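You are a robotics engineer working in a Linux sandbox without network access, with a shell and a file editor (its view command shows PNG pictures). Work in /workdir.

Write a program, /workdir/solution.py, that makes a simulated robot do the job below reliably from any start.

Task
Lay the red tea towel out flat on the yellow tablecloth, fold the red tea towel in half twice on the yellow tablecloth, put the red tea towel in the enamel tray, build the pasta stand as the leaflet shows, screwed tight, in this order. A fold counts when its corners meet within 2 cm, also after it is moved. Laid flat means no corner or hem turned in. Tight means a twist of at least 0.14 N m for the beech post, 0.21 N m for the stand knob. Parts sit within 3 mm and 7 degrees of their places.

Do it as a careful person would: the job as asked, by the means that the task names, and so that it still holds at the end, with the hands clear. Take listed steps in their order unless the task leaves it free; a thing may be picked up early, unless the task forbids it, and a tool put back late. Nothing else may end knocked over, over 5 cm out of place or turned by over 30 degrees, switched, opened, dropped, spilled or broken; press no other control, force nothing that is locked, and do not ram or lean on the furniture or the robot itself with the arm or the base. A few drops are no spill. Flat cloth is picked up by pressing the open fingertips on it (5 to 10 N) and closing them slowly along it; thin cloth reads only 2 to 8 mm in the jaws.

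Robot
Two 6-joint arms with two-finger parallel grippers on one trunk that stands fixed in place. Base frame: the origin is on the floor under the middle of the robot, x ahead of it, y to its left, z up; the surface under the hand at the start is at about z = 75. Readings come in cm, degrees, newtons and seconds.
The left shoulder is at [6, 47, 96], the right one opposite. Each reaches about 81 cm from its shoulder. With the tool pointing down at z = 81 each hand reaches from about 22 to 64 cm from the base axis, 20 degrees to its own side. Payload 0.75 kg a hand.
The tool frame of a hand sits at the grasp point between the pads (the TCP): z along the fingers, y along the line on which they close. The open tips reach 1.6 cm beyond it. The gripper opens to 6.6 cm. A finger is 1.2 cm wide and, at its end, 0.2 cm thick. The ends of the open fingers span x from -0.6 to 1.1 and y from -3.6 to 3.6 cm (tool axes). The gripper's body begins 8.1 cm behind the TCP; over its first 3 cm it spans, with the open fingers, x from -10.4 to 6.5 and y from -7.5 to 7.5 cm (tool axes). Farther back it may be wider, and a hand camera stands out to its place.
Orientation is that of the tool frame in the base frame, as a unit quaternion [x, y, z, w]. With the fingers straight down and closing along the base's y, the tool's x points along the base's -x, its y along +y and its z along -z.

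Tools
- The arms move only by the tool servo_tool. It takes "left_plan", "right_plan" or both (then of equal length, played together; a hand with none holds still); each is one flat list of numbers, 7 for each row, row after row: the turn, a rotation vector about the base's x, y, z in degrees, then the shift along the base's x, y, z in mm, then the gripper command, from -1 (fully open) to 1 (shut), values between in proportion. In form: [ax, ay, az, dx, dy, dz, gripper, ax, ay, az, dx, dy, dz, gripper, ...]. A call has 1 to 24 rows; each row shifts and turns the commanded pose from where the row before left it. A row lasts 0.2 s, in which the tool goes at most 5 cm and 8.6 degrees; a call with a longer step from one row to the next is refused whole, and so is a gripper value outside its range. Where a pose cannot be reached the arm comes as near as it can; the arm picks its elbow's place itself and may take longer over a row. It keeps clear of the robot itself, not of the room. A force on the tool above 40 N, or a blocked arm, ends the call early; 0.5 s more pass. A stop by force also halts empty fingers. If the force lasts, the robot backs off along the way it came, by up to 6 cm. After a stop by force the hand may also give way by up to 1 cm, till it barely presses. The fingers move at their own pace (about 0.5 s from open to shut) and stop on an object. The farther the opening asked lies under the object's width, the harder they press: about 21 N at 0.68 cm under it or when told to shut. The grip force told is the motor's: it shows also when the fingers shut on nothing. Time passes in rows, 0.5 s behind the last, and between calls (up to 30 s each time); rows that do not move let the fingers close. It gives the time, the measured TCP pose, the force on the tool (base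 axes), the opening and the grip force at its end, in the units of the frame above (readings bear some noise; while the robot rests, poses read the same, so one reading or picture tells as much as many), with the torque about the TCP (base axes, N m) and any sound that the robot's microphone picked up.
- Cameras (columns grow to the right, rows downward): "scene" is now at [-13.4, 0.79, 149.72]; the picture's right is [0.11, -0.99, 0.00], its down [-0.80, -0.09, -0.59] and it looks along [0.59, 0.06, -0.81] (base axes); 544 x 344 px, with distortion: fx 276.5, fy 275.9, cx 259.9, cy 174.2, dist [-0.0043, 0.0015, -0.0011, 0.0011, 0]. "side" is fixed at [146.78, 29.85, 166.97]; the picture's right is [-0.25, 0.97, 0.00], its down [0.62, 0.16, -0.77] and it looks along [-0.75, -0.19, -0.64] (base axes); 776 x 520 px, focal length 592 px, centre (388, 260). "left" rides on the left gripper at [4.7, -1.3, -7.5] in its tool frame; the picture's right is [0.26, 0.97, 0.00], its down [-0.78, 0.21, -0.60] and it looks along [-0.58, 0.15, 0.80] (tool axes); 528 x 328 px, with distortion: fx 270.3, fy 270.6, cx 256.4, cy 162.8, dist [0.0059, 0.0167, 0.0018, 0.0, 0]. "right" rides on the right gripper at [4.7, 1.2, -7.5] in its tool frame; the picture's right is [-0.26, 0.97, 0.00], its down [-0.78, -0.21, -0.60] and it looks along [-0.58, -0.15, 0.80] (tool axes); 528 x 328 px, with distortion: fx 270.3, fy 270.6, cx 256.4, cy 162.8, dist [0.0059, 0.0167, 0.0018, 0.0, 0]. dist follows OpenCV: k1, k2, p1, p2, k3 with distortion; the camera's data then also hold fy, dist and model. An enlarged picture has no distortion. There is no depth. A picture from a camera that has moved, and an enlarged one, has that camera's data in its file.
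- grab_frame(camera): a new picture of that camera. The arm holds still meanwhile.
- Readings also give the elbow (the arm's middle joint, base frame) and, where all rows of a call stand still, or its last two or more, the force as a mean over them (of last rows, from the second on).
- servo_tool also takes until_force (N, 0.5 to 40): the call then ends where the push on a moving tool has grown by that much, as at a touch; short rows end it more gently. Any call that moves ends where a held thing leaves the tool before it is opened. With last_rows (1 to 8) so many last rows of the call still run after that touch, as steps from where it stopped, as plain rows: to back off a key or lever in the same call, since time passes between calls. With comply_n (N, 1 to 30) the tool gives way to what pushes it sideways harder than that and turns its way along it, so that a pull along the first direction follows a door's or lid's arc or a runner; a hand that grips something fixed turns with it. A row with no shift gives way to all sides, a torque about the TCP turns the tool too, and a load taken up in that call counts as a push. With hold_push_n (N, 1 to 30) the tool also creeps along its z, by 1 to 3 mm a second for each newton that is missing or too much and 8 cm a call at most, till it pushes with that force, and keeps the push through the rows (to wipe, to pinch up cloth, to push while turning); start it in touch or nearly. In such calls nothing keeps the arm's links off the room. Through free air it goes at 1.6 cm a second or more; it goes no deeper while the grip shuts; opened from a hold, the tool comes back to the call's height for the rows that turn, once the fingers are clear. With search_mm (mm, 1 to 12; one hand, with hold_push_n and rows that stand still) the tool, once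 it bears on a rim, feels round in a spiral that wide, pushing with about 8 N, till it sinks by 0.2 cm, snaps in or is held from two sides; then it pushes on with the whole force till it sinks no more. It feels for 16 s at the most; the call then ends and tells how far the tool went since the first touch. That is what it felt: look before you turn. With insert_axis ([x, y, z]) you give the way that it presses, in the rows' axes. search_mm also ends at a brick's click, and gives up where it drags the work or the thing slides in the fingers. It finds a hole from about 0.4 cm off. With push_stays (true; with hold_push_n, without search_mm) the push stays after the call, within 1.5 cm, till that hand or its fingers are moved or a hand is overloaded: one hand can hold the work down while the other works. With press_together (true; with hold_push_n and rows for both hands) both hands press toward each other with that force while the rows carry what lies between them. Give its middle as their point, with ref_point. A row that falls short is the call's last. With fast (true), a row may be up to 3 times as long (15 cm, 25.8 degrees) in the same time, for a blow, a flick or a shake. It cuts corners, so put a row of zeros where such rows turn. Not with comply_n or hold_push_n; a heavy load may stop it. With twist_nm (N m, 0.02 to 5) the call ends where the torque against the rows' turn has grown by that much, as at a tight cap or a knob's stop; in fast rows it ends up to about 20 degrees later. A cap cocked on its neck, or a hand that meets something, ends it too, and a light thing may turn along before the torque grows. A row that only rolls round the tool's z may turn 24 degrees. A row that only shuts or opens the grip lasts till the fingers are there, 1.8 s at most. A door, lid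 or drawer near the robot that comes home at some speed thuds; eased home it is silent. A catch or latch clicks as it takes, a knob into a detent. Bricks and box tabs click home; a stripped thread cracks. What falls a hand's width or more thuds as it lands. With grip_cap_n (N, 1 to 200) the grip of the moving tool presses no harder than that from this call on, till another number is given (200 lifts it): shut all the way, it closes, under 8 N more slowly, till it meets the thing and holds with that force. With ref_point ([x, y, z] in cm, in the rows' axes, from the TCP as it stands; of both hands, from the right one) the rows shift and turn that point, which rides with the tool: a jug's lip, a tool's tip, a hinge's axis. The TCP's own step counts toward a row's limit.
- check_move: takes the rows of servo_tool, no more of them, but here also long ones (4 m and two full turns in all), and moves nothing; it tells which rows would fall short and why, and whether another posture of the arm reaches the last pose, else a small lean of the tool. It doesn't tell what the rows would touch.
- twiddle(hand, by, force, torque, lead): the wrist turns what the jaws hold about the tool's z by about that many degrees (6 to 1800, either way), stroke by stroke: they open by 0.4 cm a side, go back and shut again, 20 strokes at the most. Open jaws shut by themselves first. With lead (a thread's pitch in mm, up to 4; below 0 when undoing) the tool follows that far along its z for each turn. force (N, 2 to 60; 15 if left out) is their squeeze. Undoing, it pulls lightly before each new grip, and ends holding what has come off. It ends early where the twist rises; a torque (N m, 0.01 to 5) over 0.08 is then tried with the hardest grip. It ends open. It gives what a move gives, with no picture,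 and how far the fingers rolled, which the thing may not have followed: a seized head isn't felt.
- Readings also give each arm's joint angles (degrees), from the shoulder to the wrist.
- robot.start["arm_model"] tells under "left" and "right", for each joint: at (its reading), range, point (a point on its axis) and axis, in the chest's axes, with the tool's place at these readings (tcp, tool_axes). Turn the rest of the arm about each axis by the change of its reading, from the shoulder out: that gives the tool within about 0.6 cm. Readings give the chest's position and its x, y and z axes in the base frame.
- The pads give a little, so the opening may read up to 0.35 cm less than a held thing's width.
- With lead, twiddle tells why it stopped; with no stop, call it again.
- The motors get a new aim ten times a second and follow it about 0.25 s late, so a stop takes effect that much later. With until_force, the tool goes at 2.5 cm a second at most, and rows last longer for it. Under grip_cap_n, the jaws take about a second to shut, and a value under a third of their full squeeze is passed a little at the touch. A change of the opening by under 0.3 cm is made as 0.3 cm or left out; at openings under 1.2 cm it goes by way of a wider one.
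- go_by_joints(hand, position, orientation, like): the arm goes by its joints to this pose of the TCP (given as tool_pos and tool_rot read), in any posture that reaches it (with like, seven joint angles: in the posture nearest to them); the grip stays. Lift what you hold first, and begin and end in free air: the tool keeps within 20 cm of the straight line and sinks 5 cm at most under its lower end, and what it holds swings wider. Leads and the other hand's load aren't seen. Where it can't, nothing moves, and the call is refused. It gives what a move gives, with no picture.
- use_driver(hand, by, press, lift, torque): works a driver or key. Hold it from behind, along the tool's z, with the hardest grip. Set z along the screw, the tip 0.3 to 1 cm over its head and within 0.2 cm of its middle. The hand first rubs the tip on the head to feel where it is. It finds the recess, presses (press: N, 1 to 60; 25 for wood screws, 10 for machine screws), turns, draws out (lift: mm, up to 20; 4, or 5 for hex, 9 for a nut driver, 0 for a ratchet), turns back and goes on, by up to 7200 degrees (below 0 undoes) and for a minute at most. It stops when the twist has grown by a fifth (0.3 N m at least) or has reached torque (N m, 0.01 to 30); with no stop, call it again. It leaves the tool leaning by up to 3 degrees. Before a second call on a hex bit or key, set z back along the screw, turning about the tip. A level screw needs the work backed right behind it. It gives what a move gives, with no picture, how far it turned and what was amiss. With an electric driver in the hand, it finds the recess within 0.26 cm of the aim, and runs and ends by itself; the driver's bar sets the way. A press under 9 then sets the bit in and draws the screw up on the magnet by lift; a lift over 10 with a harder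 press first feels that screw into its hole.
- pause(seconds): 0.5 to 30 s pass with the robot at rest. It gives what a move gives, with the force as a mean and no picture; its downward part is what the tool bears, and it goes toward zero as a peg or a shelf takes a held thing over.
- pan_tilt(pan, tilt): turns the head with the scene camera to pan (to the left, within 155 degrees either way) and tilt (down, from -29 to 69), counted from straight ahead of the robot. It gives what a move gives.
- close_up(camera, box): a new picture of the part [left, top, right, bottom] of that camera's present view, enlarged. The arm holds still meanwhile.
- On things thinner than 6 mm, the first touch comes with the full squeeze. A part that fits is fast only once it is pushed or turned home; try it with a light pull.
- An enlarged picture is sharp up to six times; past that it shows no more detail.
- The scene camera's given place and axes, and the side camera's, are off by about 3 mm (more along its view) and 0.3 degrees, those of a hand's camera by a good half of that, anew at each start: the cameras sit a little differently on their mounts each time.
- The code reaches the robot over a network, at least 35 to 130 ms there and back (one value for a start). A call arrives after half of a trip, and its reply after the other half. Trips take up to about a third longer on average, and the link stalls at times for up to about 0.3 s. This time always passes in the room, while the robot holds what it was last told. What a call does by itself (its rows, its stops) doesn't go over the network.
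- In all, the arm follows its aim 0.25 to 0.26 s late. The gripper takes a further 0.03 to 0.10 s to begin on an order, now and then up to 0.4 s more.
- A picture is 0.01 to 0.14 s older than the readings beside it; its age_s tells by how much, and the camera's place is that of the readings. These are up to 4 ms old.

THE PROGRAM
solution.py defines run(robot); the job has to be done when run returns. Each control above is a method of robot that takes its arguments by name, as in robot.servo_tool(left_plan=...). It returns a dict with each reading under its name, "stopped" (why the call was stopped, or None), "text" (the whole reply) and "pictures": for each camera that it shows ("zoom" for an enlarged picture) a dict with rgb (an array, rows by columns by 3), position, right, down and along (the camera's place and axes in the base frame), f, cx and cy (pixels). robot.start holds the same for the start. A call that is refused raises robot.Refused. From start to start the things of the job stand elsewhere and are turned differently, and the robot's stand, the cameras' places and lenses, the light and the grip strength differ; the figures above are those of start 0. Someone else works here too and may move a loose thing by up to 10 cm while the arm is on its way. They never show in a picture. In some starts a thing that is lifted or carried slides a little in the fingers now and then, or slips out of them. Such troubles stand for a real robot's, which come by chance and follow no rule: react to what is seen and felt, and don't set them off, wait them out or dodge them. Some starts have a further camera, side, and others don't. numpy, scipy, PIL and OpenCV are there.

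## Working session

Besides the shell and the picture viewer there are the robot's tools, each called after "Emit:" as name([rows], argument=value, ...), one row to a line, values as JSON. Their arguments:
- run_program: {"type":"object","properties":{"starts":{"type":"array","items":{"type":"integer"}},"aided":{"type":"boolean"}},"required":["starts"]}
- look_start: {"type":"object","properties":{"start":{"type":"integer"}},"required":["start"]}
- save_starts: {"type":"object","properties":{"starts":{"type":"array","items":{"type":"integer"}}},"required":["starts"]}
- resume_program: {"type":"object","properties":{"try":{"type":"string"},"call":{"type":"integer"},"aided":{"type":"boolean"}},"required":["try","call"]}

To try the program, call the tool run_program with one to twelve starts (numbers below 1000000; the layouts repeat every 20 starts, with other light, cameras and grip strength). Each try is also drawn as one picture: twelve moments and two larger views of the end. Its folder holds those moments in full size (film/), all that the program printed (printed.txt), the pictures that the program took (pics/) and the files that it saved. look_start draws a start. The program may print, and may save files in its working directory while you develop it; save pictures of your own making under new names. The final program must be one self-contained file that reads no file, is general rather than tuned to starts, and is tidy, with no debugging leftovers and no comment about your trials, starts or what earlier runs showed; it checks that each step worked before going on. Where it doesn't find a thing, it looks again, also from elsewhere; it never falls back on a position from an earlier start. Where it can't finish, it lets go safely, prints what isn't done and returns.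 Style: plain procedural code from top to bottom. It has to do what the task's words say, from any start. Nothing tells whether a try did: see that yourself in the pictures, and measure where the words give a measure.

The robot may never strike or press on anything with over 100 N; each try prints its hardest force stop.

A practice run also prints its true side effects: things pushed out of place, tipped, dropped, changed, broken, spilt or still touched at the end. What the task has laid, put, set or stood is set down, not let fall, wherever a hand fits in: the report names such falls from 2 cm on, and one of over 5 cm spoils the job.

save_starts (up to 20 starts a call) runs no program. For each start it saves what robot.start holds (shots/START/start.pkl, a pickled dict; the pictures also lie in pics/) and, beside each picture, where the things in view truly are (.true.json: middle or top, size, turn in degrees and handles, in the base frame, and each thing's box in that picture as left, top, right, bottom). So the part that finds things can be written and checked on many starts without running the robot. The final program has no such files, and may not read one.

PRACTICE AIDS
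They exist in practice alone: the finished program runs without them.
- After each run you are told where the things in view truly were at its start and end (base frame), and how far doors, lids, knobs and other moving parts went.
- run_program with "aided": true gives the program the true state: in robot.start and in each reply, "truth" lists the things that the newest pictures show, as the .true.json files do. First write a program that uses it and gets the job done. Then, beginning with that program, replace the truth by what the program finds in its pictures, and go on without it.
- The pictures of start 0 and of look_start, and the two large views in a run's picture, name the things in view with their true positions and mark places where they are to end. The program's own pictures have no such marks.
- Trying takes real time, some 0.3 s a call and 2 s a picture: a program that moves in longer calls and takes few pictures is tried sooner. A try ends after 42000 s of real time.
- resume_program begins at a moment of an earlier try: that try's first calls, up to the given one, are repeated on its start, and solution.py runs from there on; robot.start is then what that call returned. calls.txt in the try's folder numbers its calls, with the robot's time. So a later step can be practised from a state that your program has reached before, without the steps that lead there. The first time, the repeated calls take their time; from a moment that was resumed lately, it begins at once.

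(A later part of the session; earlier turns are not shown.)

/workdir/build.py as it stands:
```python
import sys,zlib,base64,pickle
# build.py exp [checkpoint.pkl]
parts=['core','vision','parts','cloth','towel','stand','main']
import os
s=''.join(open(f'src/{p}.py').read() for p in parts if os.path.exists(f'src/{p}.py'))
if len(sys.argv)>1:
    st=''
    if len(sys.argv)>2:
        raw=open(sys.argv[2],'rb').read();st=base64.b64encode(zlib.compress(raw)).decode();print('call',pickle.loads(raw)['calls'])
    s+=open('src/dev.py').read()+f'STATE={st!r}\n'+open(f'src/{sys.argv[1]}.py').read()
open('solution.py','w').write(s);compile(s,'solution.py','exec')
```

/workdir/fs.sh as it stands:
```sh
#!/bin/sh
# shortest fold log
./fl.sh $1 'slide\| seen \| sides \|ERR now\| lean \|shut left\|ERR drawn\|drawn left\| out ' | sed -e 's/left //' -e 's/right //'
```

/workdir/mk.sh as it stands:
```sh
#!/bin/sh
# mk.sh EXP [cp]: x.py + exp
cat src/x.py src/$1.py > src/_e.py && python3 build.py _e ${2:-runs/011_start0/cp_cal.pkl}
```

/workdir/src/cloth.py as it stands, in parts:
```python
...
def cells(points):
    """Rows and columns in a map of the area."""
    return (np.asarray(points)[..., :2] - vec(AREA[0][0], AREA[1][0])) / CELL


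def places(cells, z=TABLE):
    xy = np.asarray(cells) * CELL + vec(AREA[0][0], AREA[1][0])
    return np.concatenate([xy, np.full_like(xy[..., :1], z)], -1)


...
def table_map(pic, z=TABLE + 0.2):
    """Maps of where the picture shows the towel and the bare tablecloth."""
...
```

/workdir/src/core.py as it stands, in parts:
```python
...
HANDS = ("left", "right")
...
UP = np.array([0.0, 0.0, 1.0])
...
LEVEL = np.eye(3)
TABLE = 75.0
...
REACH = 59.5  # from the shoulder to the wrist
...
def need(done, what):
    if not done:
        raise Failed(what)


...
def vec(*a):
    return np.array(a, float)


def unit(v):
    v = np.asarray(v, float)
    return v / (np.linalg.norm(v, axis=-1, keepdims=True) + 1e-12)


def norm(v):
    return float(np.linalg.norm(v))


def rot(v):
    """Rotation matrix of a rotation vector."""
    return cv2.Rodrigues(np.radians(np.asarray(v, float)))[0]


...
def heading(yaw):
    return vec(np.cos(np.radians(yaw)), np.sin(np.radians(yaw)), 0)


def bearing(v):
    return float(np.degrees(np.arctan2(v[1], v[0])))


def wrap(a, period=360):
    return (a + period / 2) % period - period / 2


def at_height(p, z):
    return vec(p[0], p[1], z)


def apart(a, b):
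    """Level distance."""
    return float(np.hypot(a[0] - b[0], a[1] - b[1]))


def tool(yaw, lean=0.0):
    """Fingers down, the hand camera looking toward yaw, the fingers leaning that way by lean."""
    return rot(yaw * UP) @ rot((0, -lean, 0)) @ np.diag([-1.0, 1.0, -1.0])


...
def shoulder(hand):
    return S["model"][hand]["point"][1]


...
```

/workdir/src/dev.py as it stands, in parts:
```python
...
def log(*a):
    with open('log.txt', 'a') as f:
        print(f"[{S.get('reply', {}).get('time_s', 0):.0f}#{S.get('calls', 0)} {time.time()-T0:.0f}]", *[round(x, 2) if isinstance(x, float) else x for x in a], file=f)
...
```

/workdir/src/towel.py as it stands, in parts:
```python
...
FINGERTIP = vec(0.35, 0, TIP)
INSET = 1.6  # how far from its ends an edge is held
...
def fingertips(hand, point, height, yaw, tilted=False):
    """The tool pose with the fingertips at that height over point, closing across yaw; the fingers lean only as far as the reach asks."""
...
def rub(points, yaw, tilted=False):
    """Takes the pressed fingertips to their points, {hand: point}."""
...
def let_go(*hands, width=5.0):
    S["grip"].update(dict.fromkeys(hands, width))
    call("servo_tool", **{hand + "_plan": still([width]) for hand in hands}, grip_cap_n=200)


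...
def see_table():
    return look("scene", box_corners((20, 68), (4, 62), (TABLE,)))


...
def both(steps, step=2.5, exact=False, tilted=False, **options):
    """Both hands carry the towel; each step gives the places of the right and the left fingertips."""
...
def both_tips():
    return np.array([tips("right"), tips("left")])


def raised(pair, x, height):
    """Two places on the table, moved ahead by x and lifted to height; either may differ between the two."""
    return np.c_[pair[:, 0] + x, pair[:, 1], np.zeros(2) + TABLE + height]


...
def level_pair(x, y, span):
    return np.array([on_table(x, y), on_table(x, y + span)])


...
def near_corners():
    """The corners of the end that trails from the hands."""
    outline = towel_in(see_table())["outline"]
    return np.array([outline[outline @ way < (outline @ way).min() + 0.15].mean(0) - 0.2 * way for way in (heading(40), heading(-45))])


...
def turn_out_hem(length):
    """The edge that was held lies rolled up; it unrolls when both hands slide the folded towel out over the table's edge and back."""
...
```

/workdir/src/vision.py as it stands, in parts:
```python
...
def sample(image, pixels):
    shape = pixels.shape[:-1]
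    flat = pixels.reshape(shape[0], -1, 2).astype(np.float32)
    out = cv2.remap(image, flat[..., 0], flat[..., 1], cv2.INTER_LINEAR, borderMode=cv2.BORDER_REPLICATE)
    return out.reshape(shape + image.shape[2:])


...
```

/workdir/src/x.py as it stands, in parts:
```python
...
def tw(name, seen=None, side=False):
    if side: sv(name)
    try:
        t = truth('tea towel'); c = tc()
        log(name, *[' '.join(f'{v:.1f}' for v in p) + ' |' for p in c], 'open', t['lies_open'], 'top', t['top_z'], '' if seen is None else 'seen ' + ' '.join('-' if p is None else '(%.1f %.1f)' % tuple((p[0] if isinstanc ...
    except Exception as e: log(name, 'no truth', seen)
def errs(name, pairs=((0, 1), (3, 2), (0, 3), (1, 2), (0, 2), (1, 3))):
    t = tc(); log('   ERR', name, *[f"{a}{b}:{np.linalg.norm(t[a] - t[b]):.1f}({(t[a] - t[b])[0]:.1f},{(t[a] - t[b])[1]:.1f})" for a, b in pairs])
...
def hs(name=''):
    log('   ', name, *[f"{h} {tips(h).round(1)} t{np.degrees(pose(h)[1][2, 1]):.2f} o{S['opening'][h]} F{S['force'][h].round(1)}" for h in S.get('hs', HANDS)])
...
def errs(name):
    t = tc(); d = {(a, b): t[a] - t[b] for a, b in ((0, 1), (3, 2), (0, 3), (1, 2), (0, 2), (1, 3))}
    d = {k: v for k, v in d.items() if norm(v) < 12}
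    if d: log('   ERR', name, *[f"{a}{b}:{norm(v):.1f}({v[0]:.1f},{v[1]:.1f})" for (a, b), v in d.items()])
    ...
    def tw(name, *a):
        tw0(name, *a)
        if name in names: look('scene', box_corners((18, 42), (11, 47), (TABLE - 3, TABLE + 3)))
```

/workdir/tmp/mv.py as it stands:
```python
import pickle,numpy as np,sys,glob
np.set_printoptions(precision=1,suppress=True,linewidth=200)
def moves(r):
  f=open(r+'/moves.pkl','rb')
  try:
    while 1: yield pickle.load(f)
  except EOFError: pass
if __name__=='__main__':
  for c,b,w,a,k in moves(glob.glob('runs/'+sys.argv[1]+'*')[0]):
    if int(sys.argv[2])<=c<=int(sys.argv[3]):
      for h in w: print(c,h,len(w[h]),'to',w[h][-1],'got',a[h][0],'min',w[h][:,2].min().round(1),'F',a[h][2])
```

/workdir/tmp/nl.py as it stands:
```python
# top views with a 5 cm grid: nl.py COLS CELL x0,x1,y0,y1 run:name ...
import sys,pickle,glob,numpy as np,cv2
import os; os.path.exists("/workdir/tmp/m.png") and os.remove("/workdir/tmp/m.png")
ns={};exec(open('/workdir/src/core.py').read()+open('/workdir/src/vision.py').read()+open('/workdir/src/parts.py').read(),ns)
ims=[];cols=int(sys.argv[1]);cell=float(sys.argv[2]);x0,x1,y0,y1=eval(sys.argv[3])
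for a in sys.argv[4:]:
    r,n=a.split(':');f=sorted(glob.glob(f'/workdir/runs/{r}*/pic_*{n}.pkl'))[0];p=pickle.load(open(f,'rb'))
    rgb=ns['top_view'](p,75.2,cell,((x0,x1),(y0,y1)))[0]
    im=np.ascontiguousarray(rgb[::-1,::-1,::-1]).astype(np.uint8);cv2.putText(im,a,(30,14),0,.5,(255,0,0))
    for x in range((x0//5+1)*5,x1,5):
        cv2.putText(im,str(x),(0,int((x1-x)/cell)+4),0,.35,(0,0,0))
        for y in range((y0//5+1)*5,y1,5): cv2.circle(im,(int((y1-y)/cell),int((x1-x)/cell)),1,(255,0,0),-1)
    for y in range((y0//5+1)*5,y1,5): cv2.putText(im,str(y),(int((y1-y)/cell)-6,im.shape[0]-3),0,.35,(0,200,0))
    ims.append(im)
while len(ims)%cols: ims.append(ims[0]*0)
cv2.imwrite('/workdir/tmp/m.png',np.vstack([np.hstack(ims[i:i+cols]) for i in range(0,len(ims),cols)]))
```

View /workdir/tmp/m.png

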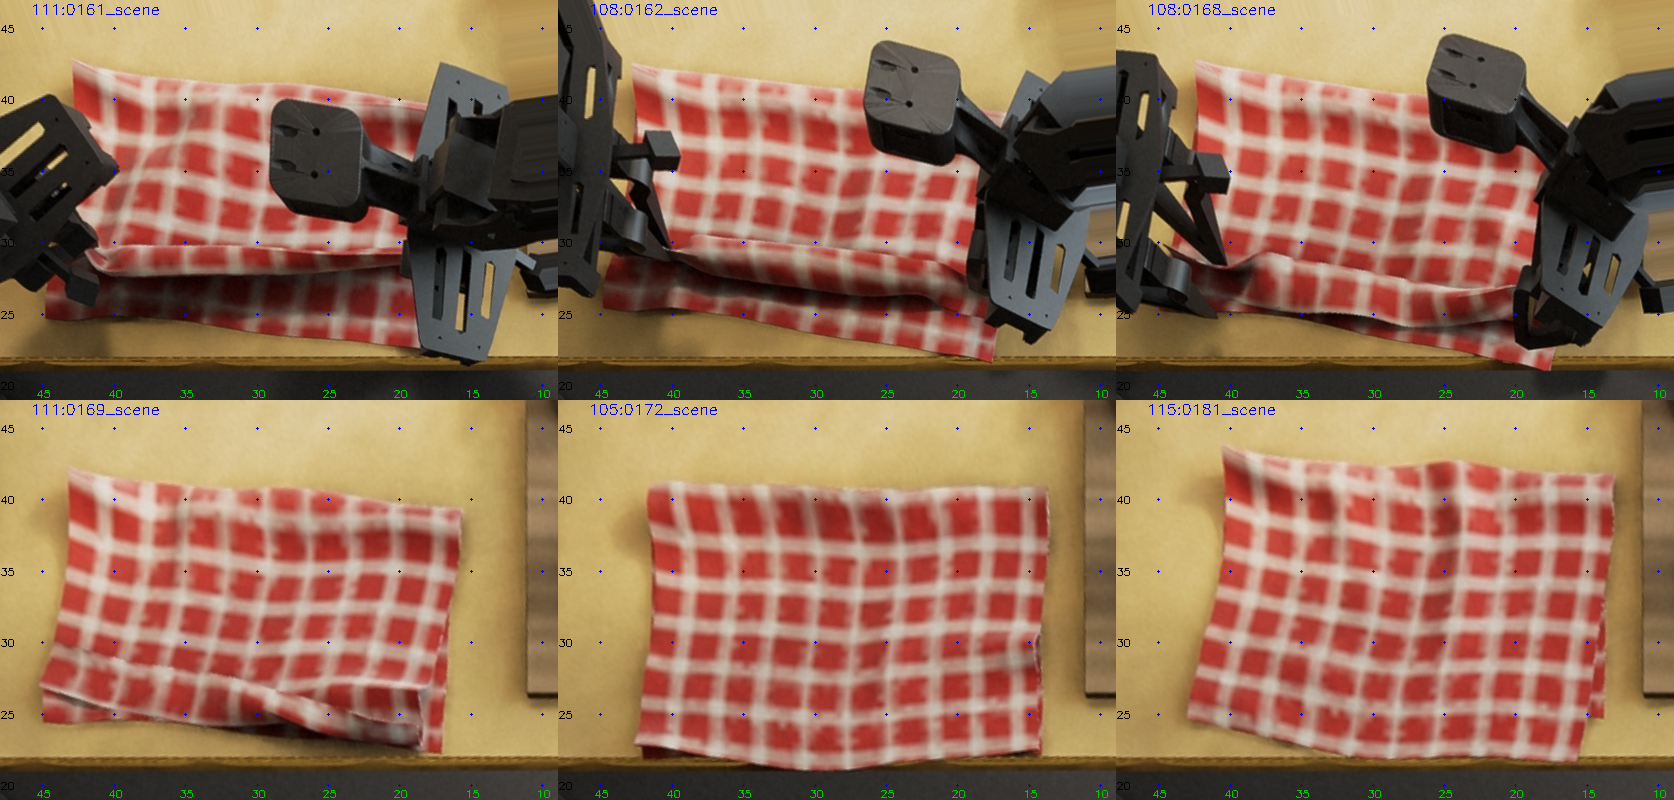

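```bash
cd /workdir
python3 - <<'E'
import sys; sys.path.append('tmp'); from ed import F
with F('towel') as f:
    f.fn('fingertips','''def fingertips(hand, point, height, yaw, tilt=None):
    """The tool pose with the fingertips at that height over point, closing across yaw; the fingers lean only as far as the reach asks.

    With a tilt, the hand is tipped away from the robot by that, or by as much as keeps it clear of the robot.
    """
    point = at_height(point, TABLE + height)
    out = bearing(point - shoulder(hand))
    toward = out + wrap(yaw - out, 180) * (height < 1 or tilt is not None)
    least = 3 * max(height - 38, 0) - 3 * max(21 - apart(point, shoulder(hand)), 0) * (1 < height < 15 and tilt is None)
    tipped = LEVEL if tilt is None else rot((0, np.clip(6 * (26.3 - point[0]), tilt, 32), 0))
    for lean in range(32 if hand == "right" and height < 1 else int(least), 84, 2):
        R = tipped @ rot(lean * heading(toward - 90)) @ tool(yaw)
        if norm(point - R @ (FINGERTIP + 20 * UP) - shoulder(hand)) < REACH - np.clip(1.7 - height / 12, 1, 1.5):
            break
    return point - R @ FINGERTIP, R
''')
    f.rep('def rub(points, yaw, tilted=False)','def rub(points, yaw, tilt=None)')
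    f.rep('0.7, yaw, tilted) for','0.7, yaw, tilt) for')
    f.rep('exact=False, tilted=False,','exact=False, tilt=None,')
    f.rep('S["twist"][hand], tilted)','S["twist"][hand], tilt)')
    f.rep('apart(*pair)))), 90, True)','apart(*pair) + 0.7))), 90, 0)')
    f.rep('(1.6, -0.13 * apart(*sides))','(2.3, -0.13 * apart(*sides))')
    f.rep('level_pair(x, 3.2,','level_pair(x, 3.8,')
    f.fn('unroll','')
    f.rep('''raised(level_pair(0, INSET + 1.6, span), length - 8, 10.5)], 1.2, True)
''','''raised(pair, length - 7.5, 10.5)], 1.2, True)
    both([raised(pair, length / 2 + 4, 0.3 * length)], 1.2)
''')
    f.rep('''    both([raised(both_tips(), 0.5, 1.5)''','''    pair = level_pair(0, INSET + 1.2, span)
    both([raised(both_tips(), 0.5, 1.5)''')
    f.fn('lay_over','''def crease_from(pair):
    """How far the towel's crease lies ahead of two places."""
    m, v = table_map(see_table()), unit(pair[1] - pair[0])
    u, beside, ahead = np.cross(v, UP), np.arange(-2, apart(*pair) + 3, 0.3), np.arange(10, 25, 0.1)
    grid = cells(pair[0] + beside[:, None, None] * v + ahead[:, None] * u)[..., ::-1]
    towel, bare = (sample(m[name].astype(np.float32), grid) > 0.5 for name in ("towel", "bare"))
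    rows, steps = np.nonzero(towel[:, :-18] & towel[:, 10:-8] & ~towel[:, 11:-7] & bare[:, 14:-4] & bare[:, 18:])
    need(len(rows) > 12, "the crease is not to be seen")
    line = least_squares(lambda c: np.polyval(c, beside[rows]) - ahead[steps + 10], (0, 15), loss="soft_l1", f_scale=0.3).x
    log('crease', *['%.0f:%.1f' % (beside[r], ahead[s + 10]) for r, s in zip(rows[::7], steps[::7])], np.polyval(line, (0, apart(*pair))))
    return np.polyval(line, (0, apart(*pair)))


def lay_over(span, length, layers):
    """Lays the edge that the hands hold over the end that trails from them, and draws it on till the crease is at half the length."""
    near = near_corners()
    hs('drawn'); tw('drawn'); errs('drawn'); log('near', near[:, :2].ravel(), 'span', span)
    v = unit(near[1] - near[0])
    pair, u = near[1] - np.outer(2 * INSET + 0.3 + vec(span, 0), v), np.cross(v, UP)
    tilt, alongs = -20 if layers == 1 else 5, vec(7.5, 7.5)
    arc = [(7.5 + back * (length / 2 - 7.5), 1.6 + up * (length / 2 - 8.5)) for back, up in ((0.75, 0.95), (0.4, 0.7), (0.15, 0.35), (0, 0))]
    both([raised(pair + along * u, 0, height) for along, height in arc], 1.2, True, tilt)
    hs('low'); tw('low')
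    alongs -= np.clip(2 * (crease_from(pair) - length / 2 + SHORTER[layers]), 0, 5)
    both([raised(pair + np.outer(alongs, u) + np.outer((0.3, -0.3), v), 0, 1.4)], 1.0, True, max(tilt, 0))
    hs('low'); tw('low'); crease_from(pair)
    let_go(*HANDS, width=3.2)
''')
    f.rep('SLACK = 1.6\n','SHORTER = {1: 0.4, 2: 0.6}  # than half its length the folded towel looks, by the layers that are folded\n')
    f.rep('''length, layers), length, layers)
''','''length, layers), length, layers)
    turn_out_hem(length / 2)
''')
E
grep -n "def sample" -A12 src/vision.py; cat fl.sh; ./mk.sh e34 runs/076_start3/cp_flat.pkl
```

```text
40:def sample(image, pixels):
41-    shape = pixels.shape[:-1]
42-    flat = pixels.reshape(shape[0], -1, 2).astype(np.float32)
43-    out = cv2.remap(image, flat[..., 0], flat[..., 1], cv2.INTER_LINEAR, borderMode=cv2.BORDER_REPLICATE)
44-    return out.reshape(shape + image.shape[2:])
45-
46-
47-def inside(pic, pixels, margin=0):
48-    return ((pixels >= margin) & (pixels <= pic["size"] - 1 - margin)).all(-1)
49-
50-
51-# ---------------------------------------------------------------- shapes and their edges
52-
#!/bin/sh
# fold log
for r in runs/$1*; do echo $r; grep -v "exact\|bear\|vacated\|bands\|checkpoint\|stroked\|spread\|upright left\|taken left\| tray \| rim\|pattern${2:+\\|$2}" $r/log.txt | sed -e 's/ F\[[^]]*\]//g' -e 's/ 75\.[0-4] |/|/g' -e 's/ | */|/g' -e 's/  */ /g' -e 's/ *open [0-9.]* top [0-9.]*//' -e 's/^\[[0-9]*\(#[0-9]*\) [0-9]*\]/\1/' -e 's/ t-\?[0-9.]* o/ o/g' | cut -c1-150; cat $r/printed.txt | tail -3; done
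call 127
```

Emit:
resume_program(try="076_start3", call=127, aided=true)

```text
start 3: the program ran to its end; ended at 388 s after 98 calls; force stops 0; side effects: towel tray was pushed out of place; pasta towel is still touched; picture: runs/116_start3/film.png
truly, at the start (base frame, cm): red tea towel middle [46.3, 26.5, 75.9], its own corners [[29.9, 33.9, 75.1], [28.1, 20.8, 75.1], [63.4, 20.1, 75.1], [61.7, 34.9, 75.1]], 51% lying open; yellow tablecloth top [58.6, 16.1, 75.0], turned -90.0 degrees; towel tray top [41.3, 52.3, 75.4], turned -93.0 degrees; marble foot middle [50.1, 3.1, 77.6], turned -90.0 degrees; walnut hub middle [34.6, 5.1, 77.0], turned -90.0 degrees; brass washer middle [49.1, -12.9, 76.9], turned -90.0 degrees; drying rod middle [36.1, -2.4, 77.1], turned -90.0 degrees; drying rod middle [36.1, -6.2, 77.1], turned -90.0 degrees; drying rod middle [36.1, -10.0, 77.1], turned -90.0 degrees; drying rod middle [36.1, -13.8, 77.1], turned -90.0 degrees; drying rod middle [36.1, -17.6, 77.1], turned -90.0 degrees; drying rod middle [36.1, -21.4, 77.1], turned -90.0 degrees; drying rod middle [36.1, -25.2, 77.1], turned -90.0 degrees; drying rod middle [36.1, -29.0, 77.1], turned -90.0 degrees; beech post middle [55.6, -17.8, 77.7], turned 0.0 degrees; stand knob middle [49.1, -20.9, 77.4], turned -90.0 degrees
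truly, at the end (base frame, cm): red tea towel middle [31.2, 20.5, 76.1], its own corners [[32.9, 29.9, 78.1], [27.4, 33.2, 75.1], [25.1, 22.6, 75.5], [31.9, 11.8, 75.2]], 25% lying open; yellow tablecloth top [58.6, 16.1, 75.0], turned -90.0 degrees; towel tray top [46.1, 59.1, 75.4], turned -91.0 degrees; marble foot middle [50.1, 3.1, 77.6], turned -90.0 degrees; walnut hub middle [34.6, 5.1, 77.0], turned -90.0 degrees; brass washer middle [49.1, -12.9, 76.9], turned -90.0 degrees; drying rod middle [36.1, -2.4, 77.1], turned -90.0 degrees; drying rod middle [36.1, -6.2, 77.1], turned -90.0 degrees; drying rod middle [36.1, -10.0, 77.1], turned -90.0 degrees; drying rod middle [36.1, -13.8, 77.1], turned -90.0 degrees; drying rod middle [36.1, -17.6, 77.1], turned -90.0 degrees; drying rod middle [36.1, -21.4, 77.1], turned -90.0 degrees; drying rod middle [36.1, -25.2, 77.1], turned -90.0 degrees; drying rod middle [36.1, -29.0, 77.1], turned -90.0 degrees; beech post middle [55.6, -17.8, 77.7], turned 0.0 degrees; stand knob middle [49.1, -20.9, 77.4], turned -90.0 degrees
```

```bash
cd /workdir && ./fs.sh 116 | grep -v "pressed\|planned"
```

```text
runs/116_start3
#156 pinched [37.3 36.3 74.9] o1.32 [36.6 14.2 75.3] o0.24
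#156 pinched 22.3 14.9 56.9|37.5 13.1| 39.8 39.2| 22.7 42.0 58.3| 
#161 drawn 22.7 17.1| 45.8 13.2 86.5|47.3 38.5 86.1|26.0 44.9| 
#161 near [22.11 16.87 25.39 44.17] span 22.31
#163 low [32.6 39.8 76.7] o0.78 [29.7 17.6 76.5] o0.21
#163 low 22.7 17.1| 30.7 16.4 76.4|35.1 41.1 77.3|26.0 44.9| 
#164 crease 2:18.8 4:18.8 6:18.5 8:18.5 10:18.4 12:18.4 15:18.5 17:18.5 19:18.4 21:18.4 23:18.3 25:18.5 [18.65 18.32]
#166 low [32.4 39.5 76.2] o0.78 [29.8 18.2 76.5] o0.21
#166 low 22.8 17.1| 30.6 17.1 76.3|35.0 41.0 76.2|25.9 44.9| 
#167 crease 11:18.2 13:18.1 15:18.3 17:18.0 19:18.2 21:18.1 23:18.1 [18.29 18.11]
#170 ERR released 01:9.6(-9.6,0.6,-0.3) 32:9.2(-9.0,2.0,-0.4)
#170 back 9.0
#175 slid [23.3 37.5 75. ] o0.0 [24.5 16.4 75.4] o0.0
#175 slid 20.8 14.6 68.9|25.0 15.2| 21.8 41.5 75.6|22.2 41.8 69.7| 
#176 slid [33.7 37.5 75. ] o0.0 [32.6 15.8 75.4] o0.0
#176 slid 23.2 14.8| 33.1 14.6| 32.6 41.6| 26.2 42.8| 
#179 ERR F1 01:10.8(-10.8,-0.1,-0.3) 32:6.5(-6.4,1.0,-0.3)
#191 ERR TURNED 01:10.9(-6.1,9.0,-0.4) 32:7.5(-2.8,7.0,-0.3)
#217 pinched [35. 27. 74.9] o0.27 [35.6 13.9 75.3] o0.45
#217 pinched 21.7 29.2 66.0|20.7 17.8 68.9|40.7 20.1 75.8|36.0 30.1 76.7| 
#221 drawn 27.0 32.5| 26.5 20.8 75.5|35.1 13.8 77.0|40.5 30.6 85.0| 
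#221 near [24.15 14.37 26.23 31.77] span 13.24
#222 low [33.1 27.5 76.8] o0.27 [31.6 14. 76.8] o0.39
#222 low 27.0 32.5| 26.5 20.9 75.5|36.6 12.1 75.6|34.4 30.4 78.5| 
#223 crease 2:14.4 4:15.0 6:15.0 9:14.9 11:14.6 13:14.2 [15.43 14.28]
#224 low [31.6 27.3 76.5] o0.27 [28. 14.9 76.3] o0.39
#224 low 27.8 33.5| 25.5 22.9 75.5|32.3 12.1| 33.3 30.1 78.1| 
#225 FAILED the crease is not to be seen
```

```bash
cd /workdir && python3 tmp/nl.py 3 0.08 19,54,9,52 116:0161_scene 116:0164_scene 116:0170_scene; python3 tmp/mv.py 116 157 163 | cut -c1-200
```

```text
157 right 20 to [ 54.1  61.5  44.8  -4.   11.5 -35.6] got [ 54.7  62.5  44.   -4.1  13.4 -36.1] min 44.8 F [-6.9 -9.9  2.8]
157 left 20 to [ 14.   28.   86.5  -4.   62.7 100.5] got [ 14.3  28.2  87.1  -3.9  61.9 100.4] min 86.5 F [-6.2  0.9 -0.1]
158 right 2 to [ 54.1  61.5  44.8  -4.   11.5 -35.6] got [ 54.1  62.3  44.6  -4.1  11.3 -35.5] min 44.5 F [ 7.4 13.3 -2.6]
158 left 2 to [ 14.   28.   86.5  -4.   62.7 100.5] got [ 13.8  28.2  85.7  -3.9  63.1 100.5] min 86.5 F [-1.4 -0.5 -4. ]
159 right 1 to [ 54.1  61.5  44.8  -4.   11.5 -35.6] got [ 54.1  61.5  45.   -3.8  11.3 -35.8] min 44.8 F [ 6.1 11.5 -4. ]
160 right 7 to [ 58.8  55.6  45.6  -2.6  32.6 -32.2] got [ 58.9  55.6  44.9  -3.7  33.3 -31.4] min 45.6 F [ 0.2 -0.7 -3.9]
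160 left 7 to [ 16.5  15.1 105.6  -4.1  56.6 103. ] got [ 16.5  15.2 105.2  -4.5  57.1 103.2] min 88.9 F [ 6.3 -3.  -1.6]
162 right 19 to [ 74.8  62.6  46.4 -22.   38.5  -2.7] got [ 74.9  59.8  50.3 -23.9  36.8  -1.1] min 42.8 F [0.2 1.2 1.6]
162 left 19 to [ 22.7   6.3 153.4 -78.4   4.9 172. ] got [ 22.4   4.2 154.  -63.4   4.6 157.1] min 109.8 F [ 0.9 -0.3  0.6]
163 right 2 to [ 74.8  62.6  46.4 -22.   38.5  -2.7] got [ 74.8  63.   45.9 -22.   39.1  -2.6] min 46.4 F [ -3.  -10.8   1.5]
163 left 2 to [ 22.7   6.3 153.4 -78.4   4.9 172. ] got [ 22.9   6.3 153.2 -79.8   5.2 173.4] min 153.4 F [-2.3  2.3  3.3]
```

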